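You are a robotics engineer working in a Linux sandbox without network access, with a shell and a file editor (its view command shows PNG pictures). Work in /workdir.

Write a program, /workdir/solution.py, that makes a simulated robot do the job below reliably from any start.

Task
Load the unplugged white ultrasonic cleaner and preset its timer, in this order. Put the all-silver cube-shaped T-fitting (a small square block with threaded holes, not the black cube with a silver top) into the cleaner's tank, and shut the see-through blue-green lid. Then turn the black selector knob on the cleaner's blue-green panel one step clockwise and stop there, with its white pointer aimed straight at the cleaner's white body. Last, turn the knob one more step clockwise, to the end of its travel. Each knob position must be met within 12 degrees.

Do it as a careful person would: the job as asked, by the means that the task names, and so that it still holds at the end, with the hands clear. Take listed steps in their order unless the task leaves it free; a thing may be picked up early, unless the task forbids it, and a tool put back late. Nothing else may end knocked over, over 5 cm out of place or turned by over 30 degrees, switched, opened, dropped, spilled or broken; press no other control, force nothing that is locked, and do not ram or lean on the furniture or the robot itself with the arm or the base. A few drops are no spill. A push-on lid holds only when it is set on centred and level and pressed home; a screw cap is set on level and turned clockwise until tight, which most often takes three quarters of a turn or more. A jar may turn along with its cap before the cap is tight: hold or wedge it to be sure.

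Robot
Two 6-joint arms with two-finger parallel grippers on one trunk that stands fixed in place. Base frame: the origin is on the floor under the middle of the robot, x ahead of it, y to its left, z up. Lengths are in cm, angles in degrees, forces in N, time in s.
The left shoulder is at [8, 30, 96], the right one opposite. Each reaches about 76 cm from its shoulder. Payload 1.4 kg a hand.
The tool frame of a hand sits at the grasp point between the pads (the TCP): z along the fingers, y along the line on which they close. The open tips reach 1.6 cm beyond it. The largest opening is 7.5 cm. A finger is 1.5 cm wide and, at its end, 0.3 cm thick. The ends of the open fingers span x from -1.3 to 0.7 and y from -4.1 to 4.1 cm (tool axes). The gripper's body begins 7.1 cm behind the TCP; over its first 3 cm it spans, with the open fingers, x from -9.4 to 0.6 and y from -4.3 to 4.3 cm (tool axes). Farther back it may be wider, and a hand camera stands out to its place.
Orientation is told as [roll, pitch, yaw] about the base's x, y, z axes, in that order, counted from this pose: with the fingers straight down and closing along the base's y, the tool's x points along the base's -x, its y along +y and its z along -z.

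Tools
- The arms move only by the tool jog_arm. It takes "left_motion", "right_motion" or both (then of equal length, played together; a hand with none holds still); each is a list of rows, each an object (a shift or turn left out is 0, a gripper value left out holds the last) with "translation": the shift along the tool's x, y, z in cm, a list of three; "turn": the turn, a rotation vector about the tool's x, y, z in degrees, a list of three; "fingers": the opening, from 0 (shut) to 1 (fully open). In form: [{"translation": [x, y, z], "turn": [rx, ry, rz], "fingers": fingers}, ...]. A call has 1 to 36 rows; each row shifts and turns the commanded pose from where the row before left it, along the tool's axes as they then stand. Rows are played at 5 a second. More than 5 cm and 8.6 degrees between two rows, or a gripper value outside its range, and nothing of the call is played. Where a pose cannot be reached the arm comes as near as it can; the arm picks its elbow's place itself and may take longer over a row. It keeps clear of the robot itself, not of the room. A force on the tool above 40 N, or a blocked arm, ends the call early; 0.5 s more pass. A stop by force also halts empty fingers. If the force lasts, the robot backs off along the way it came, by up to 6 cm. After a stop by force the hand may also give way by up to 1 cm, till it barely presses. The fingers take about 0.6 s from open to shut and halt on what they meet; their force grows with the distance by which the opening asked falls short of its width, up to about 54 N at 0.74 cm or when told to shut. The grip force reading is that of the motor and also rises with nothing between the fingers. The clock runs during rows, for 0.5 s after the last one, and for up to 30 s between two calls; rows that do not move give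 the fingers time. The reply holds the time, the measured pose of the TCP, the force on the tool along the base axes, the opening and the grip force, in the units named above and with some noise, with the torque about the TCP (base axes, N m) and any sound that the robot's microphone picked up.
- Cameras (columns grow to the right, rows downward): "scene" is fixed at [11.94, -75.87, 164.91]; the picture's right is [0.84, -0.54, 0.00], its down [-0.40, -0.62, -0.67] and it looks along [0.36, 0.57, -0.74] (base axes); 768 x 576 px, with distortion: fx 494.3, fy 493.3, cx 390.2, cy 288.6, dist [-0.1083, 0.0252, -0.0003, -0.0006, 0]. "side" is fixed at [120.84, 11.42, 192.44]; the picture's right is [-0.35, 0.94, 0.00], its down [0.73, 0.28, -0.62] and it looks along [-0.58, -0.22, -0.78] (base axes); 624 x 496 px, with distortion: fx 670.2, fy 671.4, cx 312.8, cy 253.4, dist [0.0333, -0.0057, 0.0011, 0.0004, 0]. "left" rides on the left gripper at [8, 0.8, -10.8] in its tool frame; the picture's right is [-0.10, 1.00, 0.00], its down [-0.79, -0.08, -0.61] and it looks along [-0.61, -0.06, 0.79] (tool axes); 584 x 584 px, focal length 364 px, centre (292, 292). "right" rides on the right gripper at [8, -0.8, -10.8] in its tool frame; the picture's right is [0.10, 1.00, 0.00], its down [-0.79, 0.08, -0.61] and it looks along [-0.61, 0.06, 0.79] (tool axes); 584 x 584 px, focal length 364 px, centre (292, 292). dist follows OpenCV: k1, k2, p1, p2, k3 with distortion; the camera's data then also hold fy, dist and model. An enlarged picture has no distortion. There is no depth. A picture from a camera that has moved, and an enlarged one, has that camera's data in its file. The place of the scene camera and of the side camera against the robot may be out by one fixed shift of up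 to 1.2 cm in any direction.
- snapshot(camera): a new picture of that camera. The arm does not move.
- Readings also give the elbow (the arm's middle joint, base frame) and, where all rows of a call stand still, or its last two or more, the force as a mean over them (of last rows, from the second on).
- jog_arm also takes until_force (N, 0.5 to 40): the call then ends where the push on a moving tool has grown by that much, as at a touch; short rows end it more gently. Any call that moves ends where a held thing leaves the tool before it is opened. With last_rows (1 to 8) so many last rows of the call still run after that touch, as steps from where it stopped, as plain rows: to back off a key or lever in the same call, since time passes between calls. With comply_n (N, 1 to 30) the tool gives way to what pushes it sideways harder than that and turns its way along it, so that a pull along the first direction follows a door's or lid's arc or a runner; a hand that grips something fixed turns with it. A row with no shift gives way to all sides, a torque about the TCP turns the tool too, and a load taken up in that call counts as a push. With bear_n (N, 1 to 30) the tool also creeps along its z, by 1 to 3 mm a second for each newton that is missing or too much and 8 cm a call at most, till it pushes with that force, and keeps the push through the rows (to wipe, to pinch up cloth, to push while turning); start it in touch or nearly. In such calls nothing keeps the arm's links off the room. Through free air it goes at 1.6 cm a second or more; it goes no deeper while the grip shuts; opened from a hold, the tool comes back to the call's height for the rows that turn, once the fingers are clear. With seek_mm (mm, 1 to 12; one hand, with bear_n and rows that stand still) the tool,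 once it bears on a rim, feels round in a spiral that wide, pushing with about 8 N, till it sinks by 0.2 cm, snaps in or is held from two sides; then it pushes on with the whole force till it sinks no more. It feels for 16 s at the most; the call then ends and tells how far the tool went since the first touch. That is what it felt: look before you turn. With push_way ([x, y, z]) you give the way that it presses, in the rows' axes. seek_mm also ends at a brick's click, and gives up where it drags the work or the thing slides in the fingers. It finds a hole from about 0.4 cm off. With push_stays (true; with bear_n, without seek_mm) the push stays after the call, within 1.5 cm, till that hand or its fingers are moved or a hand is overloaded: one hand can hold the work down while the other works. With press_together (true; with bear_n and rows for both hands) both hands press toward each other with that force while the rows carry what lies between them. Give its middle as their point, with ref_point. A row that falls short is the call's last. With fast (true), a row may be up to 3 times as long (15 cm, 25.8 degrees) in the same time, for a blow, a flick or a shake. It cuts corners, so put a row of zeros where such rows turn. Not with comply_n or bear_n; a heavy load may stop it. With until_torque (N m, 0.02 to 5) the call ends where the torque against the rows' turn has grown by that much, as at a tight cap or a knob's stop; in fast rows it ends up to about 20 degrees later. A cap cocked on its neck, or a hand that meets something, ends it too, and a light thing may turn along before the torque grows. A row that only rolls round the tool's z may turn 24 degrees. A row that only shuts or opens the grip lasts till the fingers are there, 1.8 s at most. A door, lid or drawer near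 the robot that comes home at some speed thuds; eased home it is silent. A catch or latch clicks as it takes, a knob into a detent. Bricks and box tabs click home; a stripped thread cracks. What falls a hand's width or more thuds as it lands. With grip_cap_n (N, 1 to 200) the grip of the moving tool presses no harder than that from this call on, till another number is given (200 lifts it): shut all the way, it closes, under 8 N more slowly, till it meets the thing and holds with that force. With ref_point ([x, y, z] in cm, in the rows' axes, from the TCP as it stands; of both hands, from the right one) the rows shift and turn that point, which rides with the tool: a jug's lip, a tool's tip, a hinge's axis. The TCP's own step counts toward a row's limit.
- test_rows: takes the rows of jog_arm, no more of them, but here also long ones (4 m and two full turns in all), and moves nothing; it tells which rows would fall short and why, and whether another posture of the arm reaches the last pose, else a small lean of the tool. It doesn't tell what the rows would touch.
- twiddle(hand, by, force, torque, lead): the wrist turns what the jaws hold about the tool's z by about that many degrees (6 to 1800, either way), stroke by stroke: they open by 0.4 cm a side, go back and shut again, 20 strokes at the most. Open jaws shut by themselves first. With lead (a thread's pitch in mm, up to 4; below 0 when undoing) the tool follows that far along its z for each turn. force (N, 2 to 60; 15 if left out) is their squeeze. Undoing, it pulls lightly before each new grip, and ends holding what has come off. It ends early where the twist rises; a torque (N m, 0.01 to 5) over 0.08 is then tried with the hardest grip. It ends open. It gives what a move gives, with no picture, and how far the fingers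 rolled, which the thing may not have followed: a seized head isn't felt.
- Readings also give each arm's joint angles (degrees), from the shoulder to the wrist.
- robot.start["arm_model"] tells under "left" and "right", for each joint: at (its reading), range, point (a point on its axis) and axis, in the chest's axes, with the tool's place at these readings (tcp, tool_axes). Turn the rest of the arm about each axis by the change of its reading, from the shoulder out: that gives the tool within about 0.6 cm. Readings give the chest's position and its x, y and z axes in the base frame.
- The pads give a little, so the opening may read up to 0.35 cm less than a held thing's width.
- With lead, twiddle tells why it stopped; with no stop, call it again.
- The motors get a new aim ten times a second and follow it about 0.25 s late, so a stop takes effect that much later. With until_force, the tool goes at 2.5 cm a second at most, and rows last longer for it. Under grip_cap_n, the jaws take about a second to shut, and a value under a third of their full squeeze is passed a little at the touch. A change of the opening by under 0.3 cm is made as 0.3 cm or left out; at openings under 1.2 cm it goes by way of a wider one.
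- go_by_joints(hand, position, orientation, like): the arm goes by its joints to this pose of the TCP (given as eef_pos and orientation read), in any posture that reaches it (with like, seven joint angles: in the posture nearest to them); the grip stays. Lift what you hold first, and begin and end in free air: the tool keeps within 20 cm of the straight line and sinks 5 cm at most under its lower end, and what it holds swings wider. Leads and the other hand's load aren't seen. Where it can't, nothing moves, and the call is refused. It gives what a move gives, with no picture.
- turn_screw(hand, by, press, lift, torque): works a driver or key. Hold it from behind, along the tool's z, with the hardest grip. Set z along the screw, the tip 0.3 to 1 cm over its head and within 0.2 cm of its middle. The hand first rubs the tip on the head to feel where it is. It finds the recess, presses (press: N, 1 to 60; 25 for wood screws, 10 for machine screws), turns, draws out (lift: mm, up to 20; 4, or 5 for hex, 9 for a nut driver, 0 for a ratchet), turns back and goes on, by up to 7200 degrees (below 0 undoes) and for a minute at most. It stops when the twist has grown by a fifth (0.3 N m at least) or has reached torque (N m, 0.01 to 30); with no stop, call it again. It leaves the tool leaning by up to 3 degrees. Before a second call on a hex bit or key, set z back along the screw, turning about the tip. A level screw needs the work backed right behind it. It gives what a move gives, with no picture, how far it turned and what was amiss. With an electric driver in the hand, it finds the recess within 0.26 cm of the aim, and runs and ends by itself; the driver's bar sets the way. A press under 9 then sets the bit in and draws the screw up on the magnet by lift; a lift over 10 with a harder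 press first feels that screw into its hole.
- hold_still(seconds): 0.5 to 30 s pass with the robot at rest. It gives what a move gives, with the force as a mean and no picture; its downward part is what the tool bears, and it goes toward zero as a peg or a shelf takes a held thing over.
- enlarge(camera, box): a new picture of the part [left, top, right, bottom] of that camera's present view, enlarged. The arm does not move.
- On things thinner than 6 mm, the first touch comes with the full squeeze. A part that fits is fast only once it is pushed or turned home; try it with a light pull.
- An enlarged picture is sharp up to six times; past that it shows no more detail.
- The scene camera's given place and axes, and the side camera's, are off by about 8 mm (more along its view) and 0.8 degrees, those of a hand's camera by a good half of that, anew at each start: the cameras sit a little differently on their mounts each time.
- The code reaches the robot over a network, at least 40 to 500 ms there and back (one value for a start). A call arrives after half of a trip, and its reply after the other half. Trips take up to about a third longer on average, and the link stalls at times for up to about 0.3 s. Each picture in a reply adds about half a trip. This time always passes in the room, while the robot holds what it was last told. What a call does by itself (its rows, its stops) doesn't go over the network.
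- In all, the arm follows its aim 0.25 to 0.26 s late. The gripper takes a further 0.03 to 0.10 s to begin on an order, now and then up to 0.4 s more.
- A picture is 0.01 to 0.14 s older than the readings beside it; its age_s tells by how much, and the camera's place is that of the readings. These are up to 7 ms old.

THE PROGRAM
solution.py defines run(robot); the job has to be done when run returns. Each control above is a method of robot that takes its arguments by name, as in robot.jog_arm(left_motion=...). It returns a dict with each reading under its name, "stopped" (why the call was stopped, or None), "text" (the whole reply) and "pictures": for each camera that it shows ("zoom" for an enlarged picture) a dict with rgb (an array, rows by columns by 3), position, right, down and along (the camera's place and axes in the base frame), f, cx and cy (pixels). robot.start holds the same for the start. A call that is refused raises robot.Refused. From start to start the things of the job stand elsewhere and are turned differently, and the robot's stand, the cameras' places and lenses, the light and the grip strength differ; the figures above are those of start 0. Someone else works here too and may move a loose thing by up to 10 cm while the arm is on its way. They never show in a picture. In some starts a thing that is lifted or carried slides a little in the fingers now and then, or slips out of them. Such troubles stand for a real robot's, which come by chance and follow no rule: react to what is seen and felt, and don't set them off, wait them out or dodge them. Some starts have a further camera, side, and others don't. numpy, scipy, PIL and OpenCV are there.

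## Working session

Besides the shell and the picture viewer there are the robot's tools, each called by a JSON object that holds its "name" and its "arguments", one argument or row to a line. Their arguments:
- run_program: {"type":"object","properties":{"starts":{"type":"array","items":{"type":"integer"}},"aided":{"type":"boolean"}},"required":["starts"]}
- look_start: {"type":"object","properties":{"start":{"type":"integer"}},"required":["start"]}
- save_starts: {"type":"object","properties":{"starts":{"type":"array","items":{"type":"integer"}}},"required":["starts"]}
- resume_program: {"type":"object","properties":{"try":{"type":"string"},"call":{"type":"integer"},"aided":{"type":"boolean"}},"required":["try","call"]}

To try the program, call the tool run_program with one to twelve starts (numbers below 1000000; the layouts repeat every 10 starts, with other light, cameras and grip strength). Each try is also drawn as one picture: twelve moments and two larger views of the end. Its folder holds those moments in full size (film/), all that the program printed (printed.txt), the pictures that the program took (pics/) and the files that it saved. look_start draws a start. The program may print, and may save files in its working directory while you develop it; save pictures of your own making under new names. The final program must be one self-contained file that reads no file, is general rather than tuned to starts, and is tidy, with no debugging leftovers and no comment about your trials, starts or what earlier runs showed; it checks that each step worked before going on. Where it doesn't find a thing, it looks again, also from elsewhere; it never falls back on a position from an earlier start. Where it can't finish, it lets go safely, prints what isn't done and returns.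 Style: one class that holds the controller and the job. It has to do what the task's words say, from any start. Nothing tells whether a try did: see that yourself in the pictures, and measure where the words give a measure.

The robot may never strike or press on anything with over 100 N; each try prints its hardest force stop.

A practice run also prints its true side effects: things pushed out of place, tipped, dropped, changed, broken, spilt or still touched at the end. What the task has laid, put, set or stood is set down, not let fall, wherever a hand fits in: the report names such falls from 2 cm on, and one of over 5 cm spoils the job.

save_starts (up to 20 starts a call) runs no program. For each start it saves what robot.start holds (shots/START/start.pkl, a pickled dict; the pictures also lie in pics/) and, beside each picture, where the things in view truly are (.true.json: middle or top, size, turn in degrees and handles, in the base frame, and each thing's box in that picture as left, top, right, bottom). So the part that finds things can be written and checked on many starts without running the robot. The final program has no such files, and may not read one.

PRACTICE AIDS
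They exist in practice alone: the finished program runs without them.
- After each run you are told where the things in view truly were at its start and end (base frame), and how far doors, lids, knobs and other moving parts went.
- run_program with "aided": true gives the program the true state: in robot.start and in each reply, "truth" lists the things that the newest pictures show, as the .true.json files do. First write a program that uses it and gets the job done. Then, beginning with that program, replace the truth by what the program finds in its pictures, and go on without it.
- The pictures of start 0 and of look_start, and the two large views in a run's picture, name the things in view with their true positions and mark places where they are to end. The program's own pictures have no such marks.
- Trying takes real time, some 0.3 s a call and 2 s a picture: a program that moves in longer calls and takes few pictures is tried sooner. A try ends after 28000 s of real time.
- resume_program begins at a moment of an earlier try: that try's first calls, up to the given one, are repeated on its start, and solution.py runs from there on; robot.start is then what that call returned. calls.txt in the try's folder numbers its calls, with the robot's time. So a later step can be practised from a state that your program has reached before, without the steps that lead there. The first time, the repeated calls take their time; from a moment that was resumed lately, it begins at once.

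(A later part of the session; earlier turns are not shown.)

```bash
cd /workdir && ls src dev runs | head -100 && wc -l src/*.py && cat src/a_geometry.py
```

```text
dev:
G.pkl
b.sh
base.py
ekf.py
ekf2.py
ekf3.py
ekf4.py
ekf5.py
err.py
err2.py
exp1.py
exp2.py
exp3.py
exp4.py
exp5.py
fitc.py
g.pkl
grip.py
hooks.py
kv.py
l.sh
m0.png
m1.png
model.py
mont.py
ov.py
plan0.py
plan1.py
plan2.py
rect.py
stub.py
summ.py
t_search.py
t_tee.py
tv.py

runs:
002_start0
002_start1
002_start3
003_start0
004_start0
004_start3
004_start7
005_start2
006_start2
007_start2
008_start2
009_start2
010_start10
010_start11
010_start13
010_start14
010_start15
010_start16
010_start17
010_start18
010_start19
011_start16
011_start2

src:
a_geometry.py
b_vision.py
c_fitting.py
d_control.py
e_plans.py
g_steps.py
  215 src/a_geometry.py
  272 src/b_vision.py
   35 src/c_fitting.py
  327 src/d_control.py
   57 src/e_plans.py
  191 src/g_steps.py
 1097 total
"""Put the silver T-fitting into the ultrasonic cleaner, shut the lid and preset the timer.

Lengths are in cm and angles in degrees. A pose is a 4 x 4 matrix; the helpers also take
stacks of poses. The cleaner's shape is known, so every picture of it both locates it and
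calibrates the camera and the arm that took the picture.
"""
from collections import namedtuple

import cv2
import numpy as np
from numpy.linalg import inv, norm
from scipy.optimize import least_squares
from scipy.spatial.transform import Rotation

HANDS = ("left", "right")
OTHER = {"left": "right", "right": "left"}


# ---------------------------------------------------------------- poses

def shift(x=0.0, y=0.0, z=0.0):
    offset = np.stack(np.broadcast_arrays(x, y, z), -1)
    pose = np.tile(np.eye(4), offset.shape[:-1] + (1, 1))
    pose[..., :3, 3] = offset
    return pose


def turn(axis, angle):
    i, j = {"x": (1, 2), "y": (2, 0), "z": (0, 1)}[axis]
    angle = np.radians(angle)
    pose = np.tile(np.eye(4), angle.shape + (1, 1))
    pose[..., i, i] = pose[..., j, j] = np.cos(angle)
    pose[..., j, i], pose[..., i, j] = np.sin(angle), -np.sin(angle)
    return pose


def to_pose(vector):
    """The pose for a shift followed by a rotation vector."""
    pose = np.eye(4)
    pose[:3, :3] = Rotation.from_rotvec(vector[3:], degrees=True).as_matrix()
    pose[:3, 3] = vector[:3]
    return pose


def to_vector(pose):
    rotation = Rotation.from_matrix(pose[..., :3, :3]).as_rotvec(degrees=True)
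    return np.concatenate([pose[..., :3, 3], rotation], -1)


def carry(pose, points):
    """Points [n, 3] of the pose's own frame, told in the outer frame."""
    return points @ np.swapaxes(pose[..., :3, :3], -1, -2) + pose[..., None, :3, 3]


def bearing(way):
    return np.degrees(np.arctan2(way[..., 1], way[..., 0]))


def grid(*axes):
    return np.stack(np.meshgrid(*axes, indexing="ij"), -1).reshape(-1, len(axes)).astype(float)


def span(first, last, step):
    return np.linspace(first, last, int(round(abs(last - first) / step)) + 1)


# ---------------------------------------------------------------- the arms

ARM_BASE = {"left": np.array([6.0, 30.0, 96.0]), "right": np.array([6.0, -30.0, 96.0])}
SIDE = {"left": 1, "right": -1}
SHOULDER_OFFSET = 2.0
LINKS = np.array([26.4, 25.23, 7.4])
STRAIGHT_ELBOW = 13.77
WRIST_TO_TCP = np.array([4.4, 0.0, 16.65])
JOINT_LOW = np.array([-140, -88, STRAIGHT_ELBOW + 17, -88, -80, -118])
JOINT_HIGH = np.array([140, 118, 175, 88, 80, 118])
FINGERS_DOWN = np.diag([-1.0, 1.0, -1.0, 1.0])
FULL_GAP = 7.5
# Sections of a finger: the tool's z, the x of its slanted edge, its thickness.
FINGER = np.array([[-7.4, -9.0, 2.5], [-5.3, -7.4, 2.5], [-1.3, -3.3, 0.8], [1.6, -0.7, 0.3]])
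FINGER_FRONT, FINGER_TIP = 0.6, 1.6
PAD = np.array([-0.3, 0.0, 0.8])  # the place between the fingers where small things are held


def arm_frames(base, joints):
    """The poses of the elbow, the forearm's end, the wrist and the tool."""
    swing, lift, bend, pitch, yaw, roll = np.moveaxis(joints, -1, 0)
    shoulder = shift(*base) @ turn("z", swing) @ shift(SHOULDER_OFFSET) @ turn("y", lift)
    elbow = shoulder @ shift(z=LINKS[0]) @ turn("y", bend - STRAIGHT_ELBOW)
    forearm = elbow @ shift(z=LINKS[1]) @ turn("y", pitch + STRAIGHT_ELBOW - 180)
    wrist = forearm @ shift(z=-LINKS[2])
    tool = wrist @ turn("x", yaw) @ turn("z", roll) @ FINGERS_DOWN @ shift(*WRIST_TO_TCP)
    return elbow, forearm, wrist, tool


def tool_pose(base, joints):
    return arm_frames(base, joints)[3]


def solve_joints(base, pose):
    """The joint angles for a tool pose; out of reach, the elbow comes out straight."""
    wrist = pose[..., :3, 3] - pose[..., :3, :3] @ WRIST_TO_TCP - base
    swing = np.arctan2(wrist[..., 1], wrist[..., 0])
    rest = turn("z", -np.degrees(swing)) @ pose @ FINGERS_DOWN
    slope = np.arctan2(rest[..., 0, 2], rest[..., 2, 2]) + np.pi
    yaw = np.arcsin(np.clip(-rest[..., 1, 2], -1, 1))
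    roll = np.arctan2(rest[..., 1, 0], rest[..., 1, 1])
    upper, lower, last = LINKS
    out = np.hypot(wrist[..., 0], wrist[..., 1]) - SHOULDER_OFFSET - last * np.sin(slope)
    up = wrist[..., 2] - last * np.cos(slope)
    bend = np.arccos(np.clip((out**2 + up**2 - upper**2 - lower**2) / (2 * upper * lower), -1, 1))
    lift = np.arctan2(out, up) - np.arctan2(lower * np.sin(bend), upper + lower * np.cos(bend))
    bend = bend + np.radians(STRAIGHT_ELBOW)
    return np.degrees(np.stack([swing, lift, bend, slope - lift - bend, yaw, roll], -1))


def joint_margin(joints):
    return np.minimum(joints - JOINT_LOW, JOINT_HIGH - joints).min(-1)


def attitudes(headings, pitches, rolls):
    """Tool orientations and their angles. Pitch leans the tool about its closing line."""
    angles = grid(headings, pitches, rolls)
    heading, pitch, roll = angles.T
    return turn("z", heading) @ turn("x", roll) @ turn("y", -pitch) @ FINGERS_DOWN, angles


def lean_of(pose):
    """The pitch and the roll of a tool pose, as attitudes takes them."""
    _, roll, pitch = Rotation.from_matrix((pose @ FINGERS_DOWN)[:3, :3]).as_euler("ZXY", degrees=True)
    return -pitch, roll


def finger_points(gap):
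    z, across, outer, side = grid(np.linspace(-7.4, 1.6, 10), [0, 0.5, 1], [0, 1], [-1, 1]).T
    edge, thickness = (np.interp(z, FINGER[:, 0], FINGER[:, i]) for i in (1, 2))
    x = FINGER_FRONT + across * (edge - FINGER_FRONT)
    return np.stack([x, side * (gap / 2 + outer * thickness), z], -1)


def pinches(turns, width):
    """Tool poses of these orientations with the pads over the origin and the tips just above it."""
    poses = turns @ shift(*-PAD)
    return shift(z=0.3 - carry(poses, finger_points(width)[-12:])[..., 2].min(-1)) @ poses


def arm_spheres(base, joints):
    """Centres and radii of spheres that cover forearm, wrist, gripper body and camera."""
    elbow, _, wrist, tool = arm_frames(base, joints)
    parts = [(tool, grid(span(-8, -0.8, 2.4), span(-3.3, 3.3, 2.2), [-7.7]), 1.6),
             (tool, grid([-4.4], [0], span(-17, -10, 2.3)), 3.6),
             (tool, np.linspace([8.6, 0, -11.6], [-2, 0, -14], 8), 1.2),
             (tool, grid([8.6], [-0.8, 0.8], [-11.6]), 1.9),
             (wrist, grid([0, 4.5], [0], [0]), 4.0),
             (elbow, grid([0], [0], span(7, LINKS[1], 4.5)), 4.5)]
    centres = np.concatenate([carry(pose, points) for pose, points, _ in parts], -2)
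    return centres, np.concatenate([np.full(len(points), r) for _, points, r in parts])


# ---------------------------------------------------------------- the cleaner and the fitting
# The cleaner's frame stands on the table under the tank's middle, with y toward the hinge.

TABLE_HEIGHT = 76.0
BODY_HALF, BODY_TOP = (9.2, 6.6), 10.65
TANK_HALF, TANK_FLOOR = (7.3, 4.75), 5.0
PANEL_HALF_WIDTH, PANEL_FRONT, PANEL_TOP = 7.96, -11.17, 5.03
KNOB, KNOB_RADIUS, KNOB_TOP = (-4.0, -9.05), 1.15, 6.7
BUTTON, BUTTON_RADIUS, BUTTON_TOP = (1.8, -9.2), 0.88, 5.3
HINGE = (0.0, 6.8, 11.1)
LID_HALF_WIDTH, LID_LENGTH, LID_OPEN = 8.57, 12.83, 105.0
HANDLE_HALF_WIDTH, HANDLE_REACH, HANDLE_HEIGHT, HANDLE_RADIUS = 2.4, 11.2, 2.85, 0.45
KNOB_STEPS = (0.0, 50.0)  # the pointer's angle, clockwise from straight at the body
FITTING_WIDTH, FITTING_HEIGHT = 2.4, 2.0


def lid_frame(angle):
    """The lid's frame: at the hinge, with the lid along -y and its handle toward z."""
    return shift(*HINGE) @ turn("x", -np.asarray(angle))


def prism_distance(points, centre, half, corner, low, high):
    """The signed distance to an upright prism over a rounded rectangle."""
    x = abs(points[..., 0] - centre[0]) - half[0] + corner
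    y = abs(points[..., 1] - centre[1]) - half[1] + corner
    flat = np.hypot(x.clip(0), y.clip(0)) + np.maximum(x, y).clip(None, 0) - corner
    tall = np.maximum(low - points[..., 2], points[..., 2] - high)
    return np.hypot(flat.clip(0), tall.clip(0)) + np.maximum(flat, tall).clip(None, 0)


def housing_distance(points):
    body = prism_distance(points, (0, 0), BODY_HALF, 2.1, 0, BODY_TOP)
    taper = 0.09 * (BODY_TOP - points[..., 2]).clip(0)
    return np.maximum(body, -prism_distance(points, (0, 0), TANK_HALF, 2.8, -9, 99) - taper)


def panel_distance(points):
    return prism_distance(points, (0, PANEL_FRONT + 2.7), (PANEL_HALF_WIDTH, 2.7), 0.5, 0, PANEL_TOP)


def knob_distance(points):
    return prism_distance(points, KNOB, [KNOB_RADIUS] * 2, KNOB_RADIUS, 0, KNOB_TOP)


def button_distance(points):
    return prism_distance(points, BUTTON, [BUTTON_RADIUS] * 2, BUTTON_RADIUS, 0, BUTTON_TOP)


def lid_distance(points, angle):
    points = carry(inv(lid_frame(angle)), points)
    plate = prism_distance(points, (0, -LID_LENGTH / 2), (LID_HALF_WIDTH, LID_LENGTH / 2), 0, -0.2, 0.2)
    handle = prism_distance(points, (0, -HANDLE_REACH), (HANDLE_HALF_WIDTH + HANDLE_RADIUS, HANDLE_RADIUS),
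                            HANDLE_RADIUS, 0, HANDLE_HEIGHT + HANDLE_RADIUS)
    return np.minimum(plate, handle)
```

```bash
cd /workdir && cat src/b_vision.py src/c_fitting.py
```

```text
# ---------------------------------------------------------------- pictures

# Colour weights under which a part is brighter than what lies around it.
WHITE, TEAL, YELLOW = (0.3, 0, 0.7), (-2, 1, 1), (0.8, 0, -0.8)
BLACK, STEEL = (0, -1, -0.5), (-0.2, -0.2, -0.2)


def stated_pose(picture):
    pose = np.eye(4)
    pose[:3] = np.transpose([picture[key] for key in ("right", "down", "along", "position")])
    return to_pose(to_vector(pose))


def project(picture, camera, points):
    """The pixels of points, for a camera pose told in the points' frame."""
    local = (points - camera[:3, 3]) @ camera[:3, :3]
    flat = local[..., :2] / local[..., 2:].clip(0.1)
    k1, k2 = picture.get("dist", (0, 0))[:2]
    r2 = (flat**2).sum(-1, keepdims=True).clip(0, 2)
    focal = np.array([picture["f"], picture.get("fy", picture["f"])])
    return flat * (1 + k1 * r2 + k2 * r2**2) * focal + [picture["cx"], picture["cy"]]


def in_frame(picture, pixels, border=2):
    size = np.array(picture["rgb"].shape[1::-1])
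    return ((pixels > border) & (pixels < size - border)).all(-1)


def blur(image, sigma):
    return cv2.GaussianBlur(image.astype(np.float32), (0, 0), sigma)


def sample(image, pixels):
    """The image's values at a two-dimensional array of pixels."""
    return cv2.remap(image, (pixels - 0.5).astype(np.float32), None, cv2.INTER_LINEAR,
                     borderMode=cv2.BORDER_REPLICATE)


def plan_view(picture, camera, frame, radius, step):
    """The square round a frame's origin as seen from above, indexed by x and y, and where it shows."""
    offsets = span(-radius, radius, step)
    pixels = project(picture, camera, carry(frame, grid(offsets, offsets, [0]))).reshape(len(offsets), -1, 2)
    scale = step * picture["f"] / norm(frame[:3, 3] - camera[:3, 3])
    return sample(blur(picture["rgb"], max(0.4 * scale, 0.3)), pixels), visible(picture, pixels)


def peaks(values, radius, count):
    """The indices of the highest local maxima."""
    top = values >= cv2.dilate(values, np.ones((2 * radius + 1,) * 2))
    return np.argwhere(top)[np.argsort(-values[top])[:count]]


def edge_strength(image, pixels, normals, colours, width):
    """From -1 to 1: how clearly the colour steps at pixels [m, n, 2] along n normals."""
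    step = sample(image, pixels - width * normals) - sample(image, pixels + width * normals)
    step = norm(step, axis=-1) if colours is None else (step * colours).sum(-1)
    return step / (abs(step) + 20)


def unit_normals(directions):
    return directions[:, ::-1] * [1, -1] / norm(directions, axis=1, keepdims=True).clip(1e-9)


def visible(picture, pixels):
    seen = in_frame(picture, pixels)
    return seen & (sample(picture["mask"], pixels) == 0) if "mask" in picture else seen


def align(picture, camera, outline, reaches, spread):
    """Move the camera till a model's outline lies on the picture's edges.

    Gives the camera's pose, the covariance of that pose and the share of the outline that fits.
    """
    image, step = blur(picture["rgb"], 0.7), np.zeros(6)
    offsets = np.linspace(-1, 1, 41)
    for reach in reaches:
        points, normals, colours = outline(to_pose(step) @ camera)
        pixels = project(picture, to_pose(step) @ camera, points)
        strength = edge_strength(image, pixels + reach * offsets[:, None, None] * normals,
                                 normals, colours, max(0.7, reach / 10))
        strength *= 1 - 0.3 * offsets[:, None]**2
        offset = offsets[strength.argmax(0)]
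        edges = pixels + reach * offset[:, None] * normals
        seen = visible(picture, edges[None])[0]
        weights = (strength.max(0) - 0.1).clip(0) * seen * (abs(offset) < 1)

        def misfit(step):
            gaps = ((project(picture, to_pose(step) @ camera, points) - edges) * normals).sum(1)
            return np.concatenate([weights * gaps, 0.1 * step / spread])

        fit = least_squares(misfit, step, loss="cauchy", f_scale=0.1 * reach, max_nfev=10)
        step = fit.x
    fitting = abs(fit.fun[:-6]) < weights
    covariance = inv(fit.jac.T @ fit.jac + np.diag(0.1 / spread**2))
    return to_pose(step) @ camera, covariance, fitting.sum() / max(seen.sum(), len(seen) / 4)


# ---------------------------------------------------------------- seeing the fingers

def finger_edges(hand, gap):
    """Points on the open gripper's outline as its own camera sees it, and their directions."""
    finger = [((0.55, 0.3, 1.58), (0.62, 0.78, -1.27), 12), ((0.62, 0.95, -1.58), (0.6, 2.52, -5.32), 20),
              ((0.35, 0, 1.52), (-0.62, 0, 1.52), 6), ((-0.87, -0.02, 1.32), (-4.91, 0.23, -3.08), 20)]
    rack = [((0.62, -1.3, -6.09), (0.62, -3, -6.09), 14), ((0.62, -3.5, -6.34), (0.62, -3.5, -7.25), 6)]
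    lines = [(np.linspace(*edge) + [0, gap / 2, 0]) * [1, side, 1]
             for side, edges in ((SIDE[hand], finger + rack), (-SIDE[hand], finger)) for edge in edges]
    lines.append(np.linspace((-0.81, -0.3 * SIDE[hand], -6.62), (-0.81, -2.4 * SIDE[hand], -6.62), 14))
    return np.vstack(lines), np.vstack([np.gradient(line, axis=0) for line in lines])


def fit_mount(picture, mount, hand, gap):
    """The hand camera's true pose in the tool frame, and the share of the outline that fits."""
    points, directions = finger_edges(hand, gap)
    normals = unit_normals(project(picture, mount, points + directions) - project(picture, mount, points))
    offsets = grid(span(-1.5, 1.5, 0.1), span(-1.1, 1.1, 0.1), span(-1.5, 1.5, 0.1))
    pixels = project(picture, mount, points - offsets[:, None])
    best = edge_strength(blur(picture["rgb"], 1.5), pixels, normals, None, 2).sum(1).argmax()
    mount, _, share = align(picture, shift(*offsets[best]) @ mount, lambda _: (points, normals, None),
                            (5, 3, 2), np.repeat([0.3, 0.1], 3))
    return mount, share


def gripper_mask(picture, mount, gap, holding):
    """Where a hand camera sees its own gripper and what that holds."""
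    fingers = finger_points(gap)
    parts = [fingers[fingers[:, 1] > 0], fingers[fingers[:, 1] < 0], grid([0.6, -9], [-5, 5], [-6.1, -12])]
    if holding:
        parts.append(grid([-1.9, 1.3], [-1.3, 1.3], [-0.8, 2.4]))
    mask = np.zeros(picture["rgb"].shape[:2], np.uint8)
    for part in parts:
        cv2.fillConvexPoly(mask, cv2.convexHull(project(picture, mount, part).astype(np.int32)), 255)
    return cv2.dilate(mask, np.ones((7, 7)))


def arm_mask(picture, camera, arms):
    """Where a fixed camera sees the arms, each given by its base and joint angles."""
    mask = np.zeros(picture["rgb"].shape[:2], np.uint8)
    for base, joints in arms:
        elbow, _, _, tool = arm_frames(base, joints)
        balls = [*zip(*arm_spheres(base, joints)),
                 *((centre, 5.0) for centre in np.linspace(base, elbow[:3, 3], 8)),
                 *((centre, 1.0) for centre in carry(tool, finger_points(FULL_GAP / 2)))]
        for centre, radius in balls:
            size = (radius + 0.7) * picture["f"] / norm(centre - camera[:3, 3])
            cv2.circle(mask, project(picture, camera, centre).astype(int).tolist(), int(size), 255, -1)
    return mask


# ---------------------------------------------------------------- seeing the cleaner

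def rings(centre, half, heights, power=2.0, count=48):
    """Points on a superellipse at each of the heights."""
    angle, z = grid(np.arange(count) * 2 * np.pi / count, heights).T
    unit = np.stack([np.cos(angle), np.sin(angle)], -1)
    return np.column_stack([centre + half * unit / norm(unit, power, axis=1, keepdims=True), z])


def rounded(corners, radius):
    """Points of balls round the corners."""
    ways = grid(*[[-1, 0, 1]] * 3)
    return (corners[:, None] + radius * ways / norm(ways, axis=1, keepdims=True).clip(1)).reshape(-1, 3)


def housing_parts():
    """The convex parts of the cleaner without its lid, each with its colour."""
    body = np.vstack([rings((0, 0), BODY_HALF, (0.8, 10.3), 8.4), rings((0, 0), (8.97, 6.38), [BODY_TOP], 8.4)])
    panel = rounded(grid([0.54 - PANEL_HALF_WIDTH, PANEL_HALF_WIDTH - 0.54], [PANEL_FRONT + 0.54, -6],
                         [1.0, PANEL_TOP - 0.52]), 0.54)
    hinges = [rings(HINGE[1:], 0.42, (x - 1.2, x + 1.2), count=12)[:, [2, 0, 1]] for x in (-5, 5)]
    return [(body, WHITE), (panel, TEAL), (hinges[0], TEAL), (hinges[1], TEAL),
            (rings((0, 0), (7.73, 5.18), [10.5], 4.85), STEEL),
            (rings(KNOB, KNOB_RADIUS, (PANEL_TOP, KNOB_TOP)), BLACK),
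            (rings(BUTTON, BUTTON_RADIUS, (5.1, BUTTON_TOP)), YELLOW)]


def lid_parts(angle):
    plate = grid([-LID_HALF_WIDTH, LID_HALF_WIDTH], [-0.3, -LID_LENGTH], [-0.17, 0.17])
    bar = rounded(grid([-2.2, 2.2], [-HANDLE_REACH], [HANDLE_HEIGHT]), HANDLE_RADIUS)
    return [(carry(lid_frame(angle), part), TEAL) for part in (plate, bar)]


def hidden_by_cleaner(points, eye):
    ways = (eye - points) / norm(eye - points, axis=1, keepdims=True)
    x, y, z = (points + span(0.15, 14, 0.25)[:, None, None] * ways).T
    body = ((x / (BODY_HALF[0] - 0.15))**8 + (y / (BODY_HALF[1] - 0.15))**8 < 1) & (z < BODY_TOP - 0.25)
    panel = (abs(x) < PANEL_HALF_WIDTH - 0.2) & (y > PANEL_FRONT + 0.2) & (y < 0) & (z < PANEL_TOP - 0.2)
    knob = (np.hypot(x - KNOB[0], y - KNOB[1]) < KNOB_RADIUS - 0.1) & (z < KNOB_TOP - 0.1)
    return (body | panel | knob).any(1)


def cleaner_outline(picture, camera, parts, spacing=0.3):
    """The unhidden points on the parts' silhouettes, with their outward normals and colours."""
    found = []
    for corners, colour in parts:
        pixels = project(picture, camera, corners)
        hull = cv2.convexHull(pixels.astype(np.float32), returnPoints=False).ravel()
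        hull = np.append(hull, hull[0])
        run = np.append(0, np.cumsum(norm(np.diff(corners[hull], axis=0), axis=1)))
        at = np.arange(spacing / 2, run[-1], spacing)
        points = np.stack([np.interp(at, run, values) for values in corners[hull].T], -1)
        normals = unit_normals(np.diff(pixels[hull], axis=0))[np.searchsorted(run, at) - 1]
        found.append((points, normals, np.tile(colour, (len(at), 1))))
    points, normals, colours = map(np.vstack, zip(*found))
    keep = ~hidden_by_cleaner(points, camera[:3, 3])
    return points[keep], normals[keep], colours[keep]


def fit_cleaner(picture, camera, parts, slack=4.0):
    """Fit the camera's pose in the cleaner's frame, from a guess that aims up to slack beside it."""
    points, normals, colours = cleaner_outline(picture, camera, parts, 0.6)
    scale = picture["f"] / norm(camera[:3, 3] - [0, 0, BODY_TOP / 2])
    offsets = grid(*[span(-slack, slack, 0.2) * scale] * 2)
    pixels = project(picture, camera, points) + offsets[:, None]
    strength = edge_strength(blur(picture["rgb"], 2.5), pixels, normals, colours, 4) * visible(picture, pixels)
    right, down = np.degrees(offsets[strength.sum(1).argmax()] / picture["f"])
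    return align(picture, camera @ to_pose([0, 0, 0, down, -right, 0]),
                 lambda pose: cleaner_outline(picture, pose, parts), (14, 10, 7, 5, 3, 2),
                 np.repeat([0.5, 1.5], 3))


def search_cleaner(picture, camera, table):
    """The likeliest places (x, y, heading) of the cleaner in a whole picture."""
    xs, ys = span(15, 100, 1), span(-60, 60, 1)
    tops = grid(xs, ys, [table + BODY_TOP - 2]).reshape(len(xs), len(ys), 3)
    pixels = project(picture, camera, tops)
    red, _, blue = np.moveaxis(sample(blur(picture["rgb"], 1), pixels), -1, 0)
    white = (2.5 * np.minimum(red, blue) - 1.5 * np.maximum(red, blue)).clip(0, 110) * visible(picture, pixels)
    parts, found = housing_parts(), []
    offsets = grid(span(-6, 6, 0.75), span(-6, 6, 0.75), [0])
    for i, j in peaks(blur(white, 4) - 0.5 * blur(white, 10), 5, 6):
        scale = picture["f"] / norm(tops[i, j] - camera[:3, 3])
        image = blur(picture["rgb"], 0.45 * scale)
        for heading in range(-180, 180, 12):
            frame = shift(xs[i], ys[j], table) @ turn("z", heading)
            local = inv(frame) @ camera
            points, normals, colours = cleaner_outline(picture, local, parts, 1.0)
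            pixels = project(picture, local, points + offsets[:, None])
            score = (edge_strength(image, pixels, normals, colours, 0.7 * scale) * visible(picture, pixels)).mean(1)
            found.append((score.max(), (*carry(frame, offsets)[score.argmax(), :2], heading)))
    return [place for _, place in sorted(found, reverse=True)[:5]]


def read_lid(picture, camera):
    """The lid's angle, and how strongly its edges show there."""
    image, angles, scores = blur(picture["rgb"], 1.2), span(0, LID_OPEN, 1), []
    for angle in angles:
        points, normals, colours = cleaner_outline(picture, camera, lid_parts(angle))
        pixels = project(picture, camera, points)[None]
        scores.append((edge_strength(image, pixels, normals, colours, 2) * visible(picture, pixels)).mean())
    return angles[np.argmax(scores)], max(scores)


def read_pointer(picture, camera):
    """The angle of the knob's pointer, clockwise from straight at the body, or None."""
    step = 0.025
    view, seen = plan_view(picture, camera, shift(*KNOB, KNOB_TOP), 1.8, step)
    white = np.log(blur(view, 0.8).min(-1) + 10)
    stripe = cv2.morphologyEx(white, cv2.MORPH_TOPHAT, cv2.getStructuringElement(cv2.MORPH_ELLIPSE, (15, 15)))
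    places = np.moveaxis(np.indices(white.shape), 0, -1) * step - 1.8
    inner = np.where(seen & (norm(places, axis=-1) < 0.7), stripe, 0)
    labels = cv2.connectedComponents((stripe > 0.6 * inner.max()).astype(np.uint8))[1]
    points = places[labels == labels.flat[inner.argmax()]]
    if inner.max() < 0.2 or len(points) < 40:
        return None
    variances, axes = np.linalg.eigh(np.cov(points.T))
    width, length = np.sqrt(12 * variances)
    way = axes[:, 1] * np.sign(axes[:, 1] @ points.mean(0))
    if width > 0.35 or not 0.5 < length < 1.1 or norm(points.mean(0) - 0.72 * way) > 0.45:
        return None
    return bearing(way[::-1])


# ---------------------------------------------------------------- seeing the fitting
# Its sides mirror the table, but the face on top shows as a bright rounded rectangle.
# A face is told by its half sizes, its height over the table and the radius of its hole.

UPRIGHT = [((1.1, 1.1), FITTING_HEIGHT, 0.58)]
TUMBLED = UPRIGHT + [((1.1, 1.1), FITTING_HEIGHT, 0), ((1.05, 0.9), FITTING_WIDTH, 0.58), ((1.05, 0.9), FITTING_WIDTH, 0)]
Sighting = namedtuple("Sighting", "score pose face")


def face_pattern(half, hole, heading, step, power=4.0):
    offsets = span(-1.8, 1.8, step)
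    points = carry(turn("z", -heading), grid(offsets, offsets, [0]))[:, :2].reshape(len(offsets), -1, 2)
    face = (0.5 + (1 - norm(points / half, power, axis=-1)) / 0.2).clip(0, 1)
    return (face - 0.55 * ((hole - norm(points, axis=-1)) / 0.15).clip(0, 1)).astype(np.float32)


def sight_fitting(picture, camera, centre, radius, faces, step=0.1, count=1):
    """The places within a radius of a point on the table that look most like the fitting."""
    found = []
    for face in faces:
        half, height, hole = face
        view, seen = plan_view(picture, camera, shift(*centre) @ shift(z=height - 0.1), radius + 1.8, step)
        silver, rim = view.min(-1), round(1.8 / step)
        headings = np.arange(0, 90 if half[0] == half[1] else 180, 75 * step)
        scores = np.array([cv2.matchTemplate(silver, face_pattern(half, hole, heading, step), cv2.TM_CCOEFF_NORMED)
                           for heading in headings])
        contrast = np.sqrt((blur(silver**2, 1 / step) - blur(silver, 1 / step)**2).clip(0))
        seen = cv2.erode(seen.astype(np.uint8), np.ones((rim, rim)))
        best = scores.max(0) * (seen * (contrast / 15).clip(0, 1))[rim:-rim, rim:-rim]
        for i, j in peaks(best, rim // 2, count):
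            place = centre + [i * step - radius, j * step - radius, 0]
            found.append(Sighting(best[i, j], shift(*place) @ turn("z", headings[scores[:, i, j].argmax()]), face))
    return sorted(found, key=lambda sighting: -sighting.score)[:count]
```

```bash
cd /workdir && cat src/d_control.py
```

```text
# ---------------------------------------------------------------- the controller and the job

# The estimated state: each arm's joint offsets and its fingertips' error in the resting posture,
# the fixed cameras' errors, and the cleaner's x, y, z and heading.
SLOT = {"left": slice(0, 6), "left tips": slice(6, 9), "right": slice(9, 15), "right tips": slice(15, 18),
        "scene": slice(18, 24), "side": slice(24, 30), "cleaner": slice(30, 34)}
ARM_ERROR = [0.35, 0.4, 0.4, 3.0, 2.0, 2.5, 0.4, 0.3, 0.3]
CAMERA_ERROR = [0.9, 0.9, 1.3, 0.6, 0.6, 0.6]
CLUTTER_HEIGHT = 2.6
FAR_AWAY = 500.0
LID_GAP, LID_BITE = 2.4, 1.5
KNOB_GAP, PICK_GAP, RELEASE_GAP = 3.4, 4.2, 3.2
BEST_LEAN = (27, 0)  # the tool's pitch and roll that suit both the table and the tank
RAISE, DRAW_IN = np.array([0, -1, 0, 0, 0, 0]), np.array([0, -0.7, 1, -0.3, 0, 0])
RESTING = np.array([0, 26.6, 93, 60, 0, 0])
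PARKED = {hand: np.array([15.0 * SIDE[hand], -35, 125, 30, 0, 0]) for hand in HANDS}

Plan = namedtuple("Plan", "score hand poses")


def best_of(plans, goal):
    plan = max(plans, key=lambda plan: plan.score)
    if plan.score == -np.inf:
        raise RuntimeError(f"{goal} is out of reach")
    return plan


class CleanerJob:
    """Raises RuntimeError from within a step when that step has to be begun anew."""

    def __init__(self, robot):
        self.robot = robot
        self.reading = robot.start
        self.fixed_cameras = [name for name in ("scene", "side") if name in robot.start["pictures"]]
        self.state = np.zeros(34)
        self.state[SLOT["cleaner"]] = [FAR_AWAY, 0, TABLE_HEIGHT, 0]
        self.covariance = np.diag(np.square(ARM_ERROR * 2 + CAMERA_ERROR * 2 + [5, 5, 0.5, 15]))
        self.aim = {hand: self.read_joints(hand) for hand in HANDS}
        self.lead = {hand: np.zeros(6) for hand in HANDS}
        self.mount = {}
        self.lid = LID_OPEN
        self.surveyed = set()
        self.fitting = None
        self.holder = None
        self.lean = None
        self.refuge = None

    # ------------------------------------------------------------ the estimate

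    def read_joints(self, hand):
        swing, lift, _, bend, pitch, yaw, roll = self.reading[f"{hand}_joint angles"]
        return np.array([-SIDE[hand] * swing, lift, bend, pitch, SIDE[hand] * (yaw - 90), SIDE[hand] * roll])

    def joints(self, hand):
        return self.read_joints(hand) + self.state[SLOT[hand]]

    def base(self, hand, state=None):
        state = self.state if state is None else state
        read, true = tool_pose(ARM_BASE[hand], np.array([RESTING, RESTING + state[SLOT[hand]]]))[:, :3, 3]
        return ARM_BASE[hand] + read - true + state[SLOT[f"{hand} tips"]]

    def solve(self, hand, poses):
        return solve_joints(self.base(hand), poses)

    def tool(self, hand):
        return tool_pose(self.base(hand), self.joints(hand))

    def gap(self, hand):
        return self.reading[f"{hand}_finger_gap"]

    def cleaner(self, state=None):
        x, y, z, heading = (self.state if state is None else state)[SLOT["cleaner"]]
        return shift(x, y, z) @ turn("z", heading)

    def table(self):
        return self.state[SLOT["cleaner"]][2]

    def camera(self, picture, state=None):
        """The true pose of the camera that took a picture."""
        name = picture["camera"]
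        error = (self.state if state is None else state)[SLOT[name]]
        if name in HANDS:
            return tool_pose(self.base(name, state), picture["joints"] + error) @ self.mount[name]
        return stated_pose(picture) @ to_pose(error)

    def loosen(self, name, spread):
        """Trust a part of the state less."""
        self.covariance[SLOT[name], SLOT[name]] += np.diag(np.square(spread))

    def learn(self, misfit, noise):
        """A Kalman update by a measurement; one that is too unlikely is turned down."""
        state = self.state
        for _ in range(3):
            error = misfit(state)
            slope = np.transpose([misfit(state + nudge) - error for nudge in 1e-3 * np.eye(len(state))]) / 1e-3
            error += slope @ (self.state - state)
            weight = inv(slope @ self.covariance @ slope.T + noise)
            gain = self.covariance @ slope.T @ weight
            state = self.state - gain @ error
        self.note("learn", error, error @ weight @ error)  # DEV
        if error @ weight @ error > 40:
            return False
        self.state, self.covariance = state, self.covariance - gain @ slope @ self.covariance
        return True

    # ------------------------------------------------------------ moving

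    def jog(self, hand, rows, **options):
        for first in range(0, len(rows), 36):
            self.reading = self.robot.jog_arm(**{f"{hand}_motion": rows[first:first + 36]}, **options)
            if self.reading["stopped"]:
                self.aim[hand] = self.read_joints(hand)
                raise RuntimeError(f"the {hand} arm was stopped ({self.reading['stopped']})")

    def set_gap(self, hand, gap, **options):
        self.jog(hand, [{"fingers": min(gap / FULL_GAP, 1.0)}] * 2, **options)

    def follow(self, hand, waypoints, speed=15.0, **options):
        """Go through waypoints of joint angles, at most at that speed in cm/s, easing in and out."""
        corners = np.vstack([self.aim[hand], waypoints - self.state[SLOT[hand]] + self.lead[hand]])
        dense = np.linspace(corners[:-1], corners[1:], 12, axis=1).reshape(-1, 6)
        poses = tool_pose(self.base(hand), dense)
        steps = to_vector(inv(poses[:-1]) @ poses[1:])
        rows = np.maximum(norm(steps[:, :3], axis=1) / speed * 5, norm(steps[:, 3:], axis=1) / min(speed, 8))
        clock = np.append(0, np.cumsum(rows + 1e-6))
        pace = np.ones(int(clock[-1]) + 2)
        pace[[0, -1]] = 0.5
        ticks = clock[-1] * np.append(0, np.cumsum(pace)) / pace.sum()
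        poses = tool_pose(self.base(hand), np.transpose([np.interp(ticks, clock, angles) for angles in dense.T]))
        self.loosen(hand, (0.01 * np.ptp(dense, axis=0)).clip(0.02, 0.12))
        self.aim[hand] = corners[-1]
        self.jog(hand, [{"translation": step[:3], "turn": step[3:]}
                        for step in to_vector(inv(poses[:-1]) @ poses[1:]).tolist()], **options)
        self.note("  lag", hand, self.aim[hand] - self.read_joints(hand), "step", corners[-1] - corners[-2], "q", self.aim[hand])  # DEV

    def intended(self, hand):
        """The pose that the tool was last sent to."""
        return tool_pose(self.base(hand), self.aim[hand] + self.state[SLOT[hand]] - self.lead[hand])

    def slide(self, hand, goal, speed=6.0):
        """Move the tool straight to a pose nearby."""
        way = to_vector(inv(goal) @ self.intended(hand))
        poses = np.array([goal @ to_pose(share * way) for share in span(0.75, 0, 0.25)])
        self.follow(hand, self.solve(hand, poses), speed)

    def settle(self, hand, goal, within=0.25):
        """Come to a pose in ever shorter moves, each making up for what the soft joints left undone."""
        way = to_vector(inv(goal) @ self.intended(hand))
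        for share in (0.55, 0.2, 0, 0, 0):
            pose = goal @ to_pose(share * way)
            self.slide(hand, pose)
            error = norm((self.tool(hand) - goal)[:3, 3])
            self.note("settle", share, to_vector(inv(self.tool(hand)) @ pose), self.lead[hand])  # DEV
            if error < within:
                return
            self.lead[hand] = (self.lead[hand] + 0.7 * (self.solve(hand, pose) - self.joints(hand))).clip(-3, 3)
        if error > 0.9:
            raise RuntimeError(f"the {hand} hand is held up short of its goal")

    def reachable(self, hand, joints):
        return np.minimum(joint_margin(joints), joint_margin(joints - self.state[SLOT[hand]])) > 3

    def clearance(self, hand, joints, gap, lid):
        """The least distance of the arm from what it must not touch, for each set of joint angles."""
        def distance(points):
            rigid = np.minimum(housing_distance(points), button_distance(points))
            return rigid if lid is None else np.minimum(rigid, lid_distance(points, lid))

        local = inv(self.cleaner())
        fingers = carry(local @ tool_pose(self.base(hand), joints), finger_points(gap))
        centres, radii = arm_spheres(self.base(hand), joints)
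        centres = carry(local, centres)
        low = np.minimum(np.minimum(panel_distance(centres), knob_distance(centres)),
                         centres[..., 2] - CLUTTER_HEIGHT)
        return np.minimum(distance(fingers).min(-1), (np.minimum(distance(centres), low) - radii).min(-1))

    def shortfall(self, hand, corners):
        """How much room a route lacks; near its ends it may be as tight as those are."""
        path = np.vstack([np.linspace(corners[:-1], corners[1:], 16, False, axis=1).reshape(-1, 6), corners[-1]])
        tools = inv(self.cleaner()) @ tool_pose(self.base(hand), path)
        tips = carry(tools, finger_points(self.gap(hand))[-24:])
        low = np.minimum(knob_distance(tips), np.minimum(panel_distance(tips), tips[..., 2] - CLUTTER_HEIGHT + 1))
        room = np.minimum(self.clearance(hand, path, self.gap(hand), self.lid), low.min(-1))
        needs = [room[end] + 0.15 * norm((tools - tools[end])[:, :3, 3], axis=1) for end in (0, -1)]
        return (np.minimum(*needs).clip(None, 3.0) - room).max()

    def travel(self, hand, goal):
        """Go through free air to the joint angles, raising the arm or drawing it in as the way asks for."""
        start, routes = self.joints(hand), []
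        detours = grid(span(0, 42, 7), span(0, 42, 7), [0, 15], [0, 30])
        for first, last, over, inward in detours[np.argsort(detours @ [1.1, 1, 0.8, 0.5])]:
            leave, arrive = start + first * RAISE, goal + last * RAISE
            corners = np.array([start, leave, (leave + arrive) / 2 + over * RAISE + inward * DRAW_IN, arrive, goal])
            routes.append((self.shortfall(hand, corners), corners[1:]))
            if routes[-1][0] < 0.3:
                break
        lack, corners = min(routes, key=lambda route: route[0])
        self.note("travel", hand, lack, len(routes), first, last, over, inward)  # DEV
        if lack > 1.5:
            raise RuntimeError(f"the {hand} arm finds no free way")
        self.lead[hand] = np.zeros(6)
        self.follow(hand, corners)

    def is_parked(self, hand):
        return abs(self.joints(hand) - PARKED[hand]).max() < 10

    def park(self, hand):
        if not self.is_parked(hand):
            self.travel(hand, PARKED[hand])

    def choose(self, hand, poses, cost, gap, lid, enough, least=0.0, allowance=0.0):
        """The best of many sequences of poses [n, m, 4, 4]: its score, clearance and index."""
        joints = self.solve(hand, poses)
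        able = np.flatnonzero(self.reachable(hand, joints).all(1) & (abs(np.diff(joints, axis=1)) < 50).all((1, 2)))
        best = (-np.inf, -np.inf, 0)
        for batch in np.array_split(able[np.argsort(cost[able])], len(able) // 150 + 1):
            if len(batch) == 0 or enough - cost[batch[0]] <= best[0]:
                break
            room = (self.clearance(hand, joints[batch], gap, lid) + allowance).min(1)
            room[room < least] = -np.inf
            best = max(best, *zip(np.minimum(room, enough) - cost[batch], room, batch))
        return best

    # ------------------------------------------------------------ looking

    def photo(self, name, target=None, radius=None):
        """A new picture, enlarged to that radius round a point if one is given."""
        def tagged(picture):
            picture = dict(picture, camera=name)
            if name in HANDS:
                picture["joints"] = self.read_joints(name)
                picture["mask"] = gripper_mask(picture, self.mount[name], self.gap(name), self.holder == name)
            else:
                arms = [(self.base(hand), self.joints(hand)) for hand in HANDS]
                picture["mask"] = arm_mask(picture, self.camera(picture), arms)
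            return picture

        if target is None:
            return tagged(self.robot.snapshot(camera=name)["pictures"][name])
        whole = tagged(self.robot.start["pictures"][name])
        camera, size = self.camera(whole), np.array(whole["rgb"].shape[1::-1])
        half = np.clip(radius * whole["f"] / norm(target - camera[:3, 3]), size[1] / 12, size[1] / 2)
        middle = project(whole, camera, target).clip(half, size - half)
        box = np.concatenate([middle - half, middle + half]).astype(int).tolist()
        return tagged(self.robot.enlarge(camera=name, box=box)["pictures"]["zoom"])

    def calibrate_mount(self, hand):
        """Find where the hand's camera truly sits, from the fingers in its pictures."""
        tool = shift(*self.reading[f"{hand}_eef_pos"])
        for axis, angle in zip("zyx", self.reading[f"{hand}_orientation"][::-1]):
            tool = tool @ turn(axis, angle)
        picture = self.robot.snapshot(camera=hand)["pictures"][hand]
        mount, share = fit_mount(picture, inv(tool @ FINGERS_DOWN) @ stated_pose(picture), hand, self.gap(hand))
        self.note("mount", hand, to_vector(mount), share)  # DEV
        return share, mount

    def aim_camera(self, hand, target, distance, twist=0.0, steep=False):
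        """Bring the hand's camera to look at a point: from straight above, or with the wrist so twisted."""
        ahead = bearing(target - ARM_BASE[hand])
        turns, angles = attitudes(ahead + span(-105, 105, 15), span(-30, 60, 10), span(-45, 45, 15))
        rise, distances = grid([0.3, 0.45] if steep else [0.33], distance + span(0, 12, 4)).T
        seen = carry(self.mount[hand], distances[:, None] * np.column_stack([0 * rise, -rise, np.sqrt(1 - rise**2)]))
        poses = shift(*target) @ turns[:, None] @ shift(*-seen.T)
        slant = np.degrees(np.arccos((((poses @ self.mount[hand])[..., 2, 3] - target[2]) / distances).clip(-1, 1)))
        cost = np.add.outer(abs(angles - [ahead + twist, 5, 0]) @ [0.01, 0.02, 0.02], 0.05 * distances)
        poses, cost = poses.reshape(-1, 1, 4, 4), (cost + 0.003 * steep * slant**2).ravel()
        cost += (self.table() + KNOB_TOP + 2 - poses[:, 0, 2, 3]).clip(0)
        _, room, index = self.choose(hand, poses, cost, self.gap(hand), self.lid, 4, least=2.5)
        self.note("aim", hand, room, slant.flat[index], angles[index // len(seen)] - [ahead, 0, 0], distances[index % len(seen)])  # DEV
        if room < 0:
            raise RuntimeError(f"the {hand} hand finds no place to look from")
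        self.travel(hand, self.solve(hand, poses[index, 0]))

    def measure_cleaner(self, picture, guess=None):
        """Fit the cleaner in a picture and learn from it; tells whether that went well."""
        parts = housing_parts() + (lid_parts(self.lid) if self.lid in (0, LID_OPEN) else [])
        guess = inv(self.cleaner()) @ self.camera(picture) if guess is None else guess
        camera, covariance, share = fit_cleaner(picture, guess, parts)
        self.keep("cleaner", picture, camera=camera, lid=self.lid, share=share)  # DEV
        noise = 4 * covariance + np.diag(np.repeat([0.06, 0.2], 3)**2)
        noise[:3, :3] += np.outer(camera[:3, 3], camera[:3, 3]) * 0.005**2
        return share > 0.62 and self.learn(
            lambda state: to_vector(inv(self.cleaner(state)) @ self.camera(picture, state) @ inv(camera)), noise)

    def spot_cleaner(self, name):
        """Search one camera's whole view for the cleaner."""
        picture = self.photo(name)
        camera = self.camera(picture)
        fits = [fit_cleaner(picture, inv(shift(x, y, self.table()) @ turn("z", heading)) @ camera, housing_parts(), 1)
                for x, y, heading in search_cleaner(picture, camera, self.table())]
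        local, _, share = max(fits, key=lambda fit: fit[2])
        self.note("spot", name, [round(fit[2], 2) for fit in fits])  # DEV
        if share < 0.65:
            return False
        frame = camera @ inv(local)
        self.state[SLOT["cleaner"]][[0, 1, 3]] = *frame[:2, 3], bearing(frame[:, 0])
        self.loosen("cleaner", [5, 5, 0, 15])
        return self.measure_cleaner(self.photo(name, self.on_cleaner(), 17))

    def on_cleaner(self, x=0.0, y=-1.0, z=9.0):
        """A point of the cleaner in the base frame, by default its middle."""
        return (self.cleaner() @ [x, y, z, 1])[:3]

    def find_cleaner(self):
        for hand in HANDS:
            self.park(hand)
        if not any(self.spot_cleaner(name) for name in self.fixed_cameras):
            raise RuntimeError("the cleaner was not found")

    def check_cleaner(self, *hands):
        """Make sure that the cleaner still stands where it stood, by these hands' cameras or a fixed one."""
        self.loosen("cleaner", [0.1, 0.1, 0, 0.4])
        if not (any(self.measure_cleaner(self.photo(hand)) for hand in hands)
                or any(self.measure_cleaner(self.photo(name, self.on_cleaner(), 17)) for name in self.fixed_cameras)):
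            raise RuntimeError("the cleaner is not seen where it stood")

    def take_up(self, hand):
        """Let this arm alone work from now on. The first time, calibrate it by views of the cleaner."""
        self.park(OTHER[hand])
        if hand not in self.surveyed:
            for twist in (-45, 45, 0):
                self.aim_camera(hand, self.on_cleaner(), 30, twist)
                if self.measure_cleaner(self.photo(hand)):
                    self.surveyed.add(hand)
        if hand not in self.surveyed:
            raise RuntimeError(f"the {hand} hand's camera does not see the cleaner")
```

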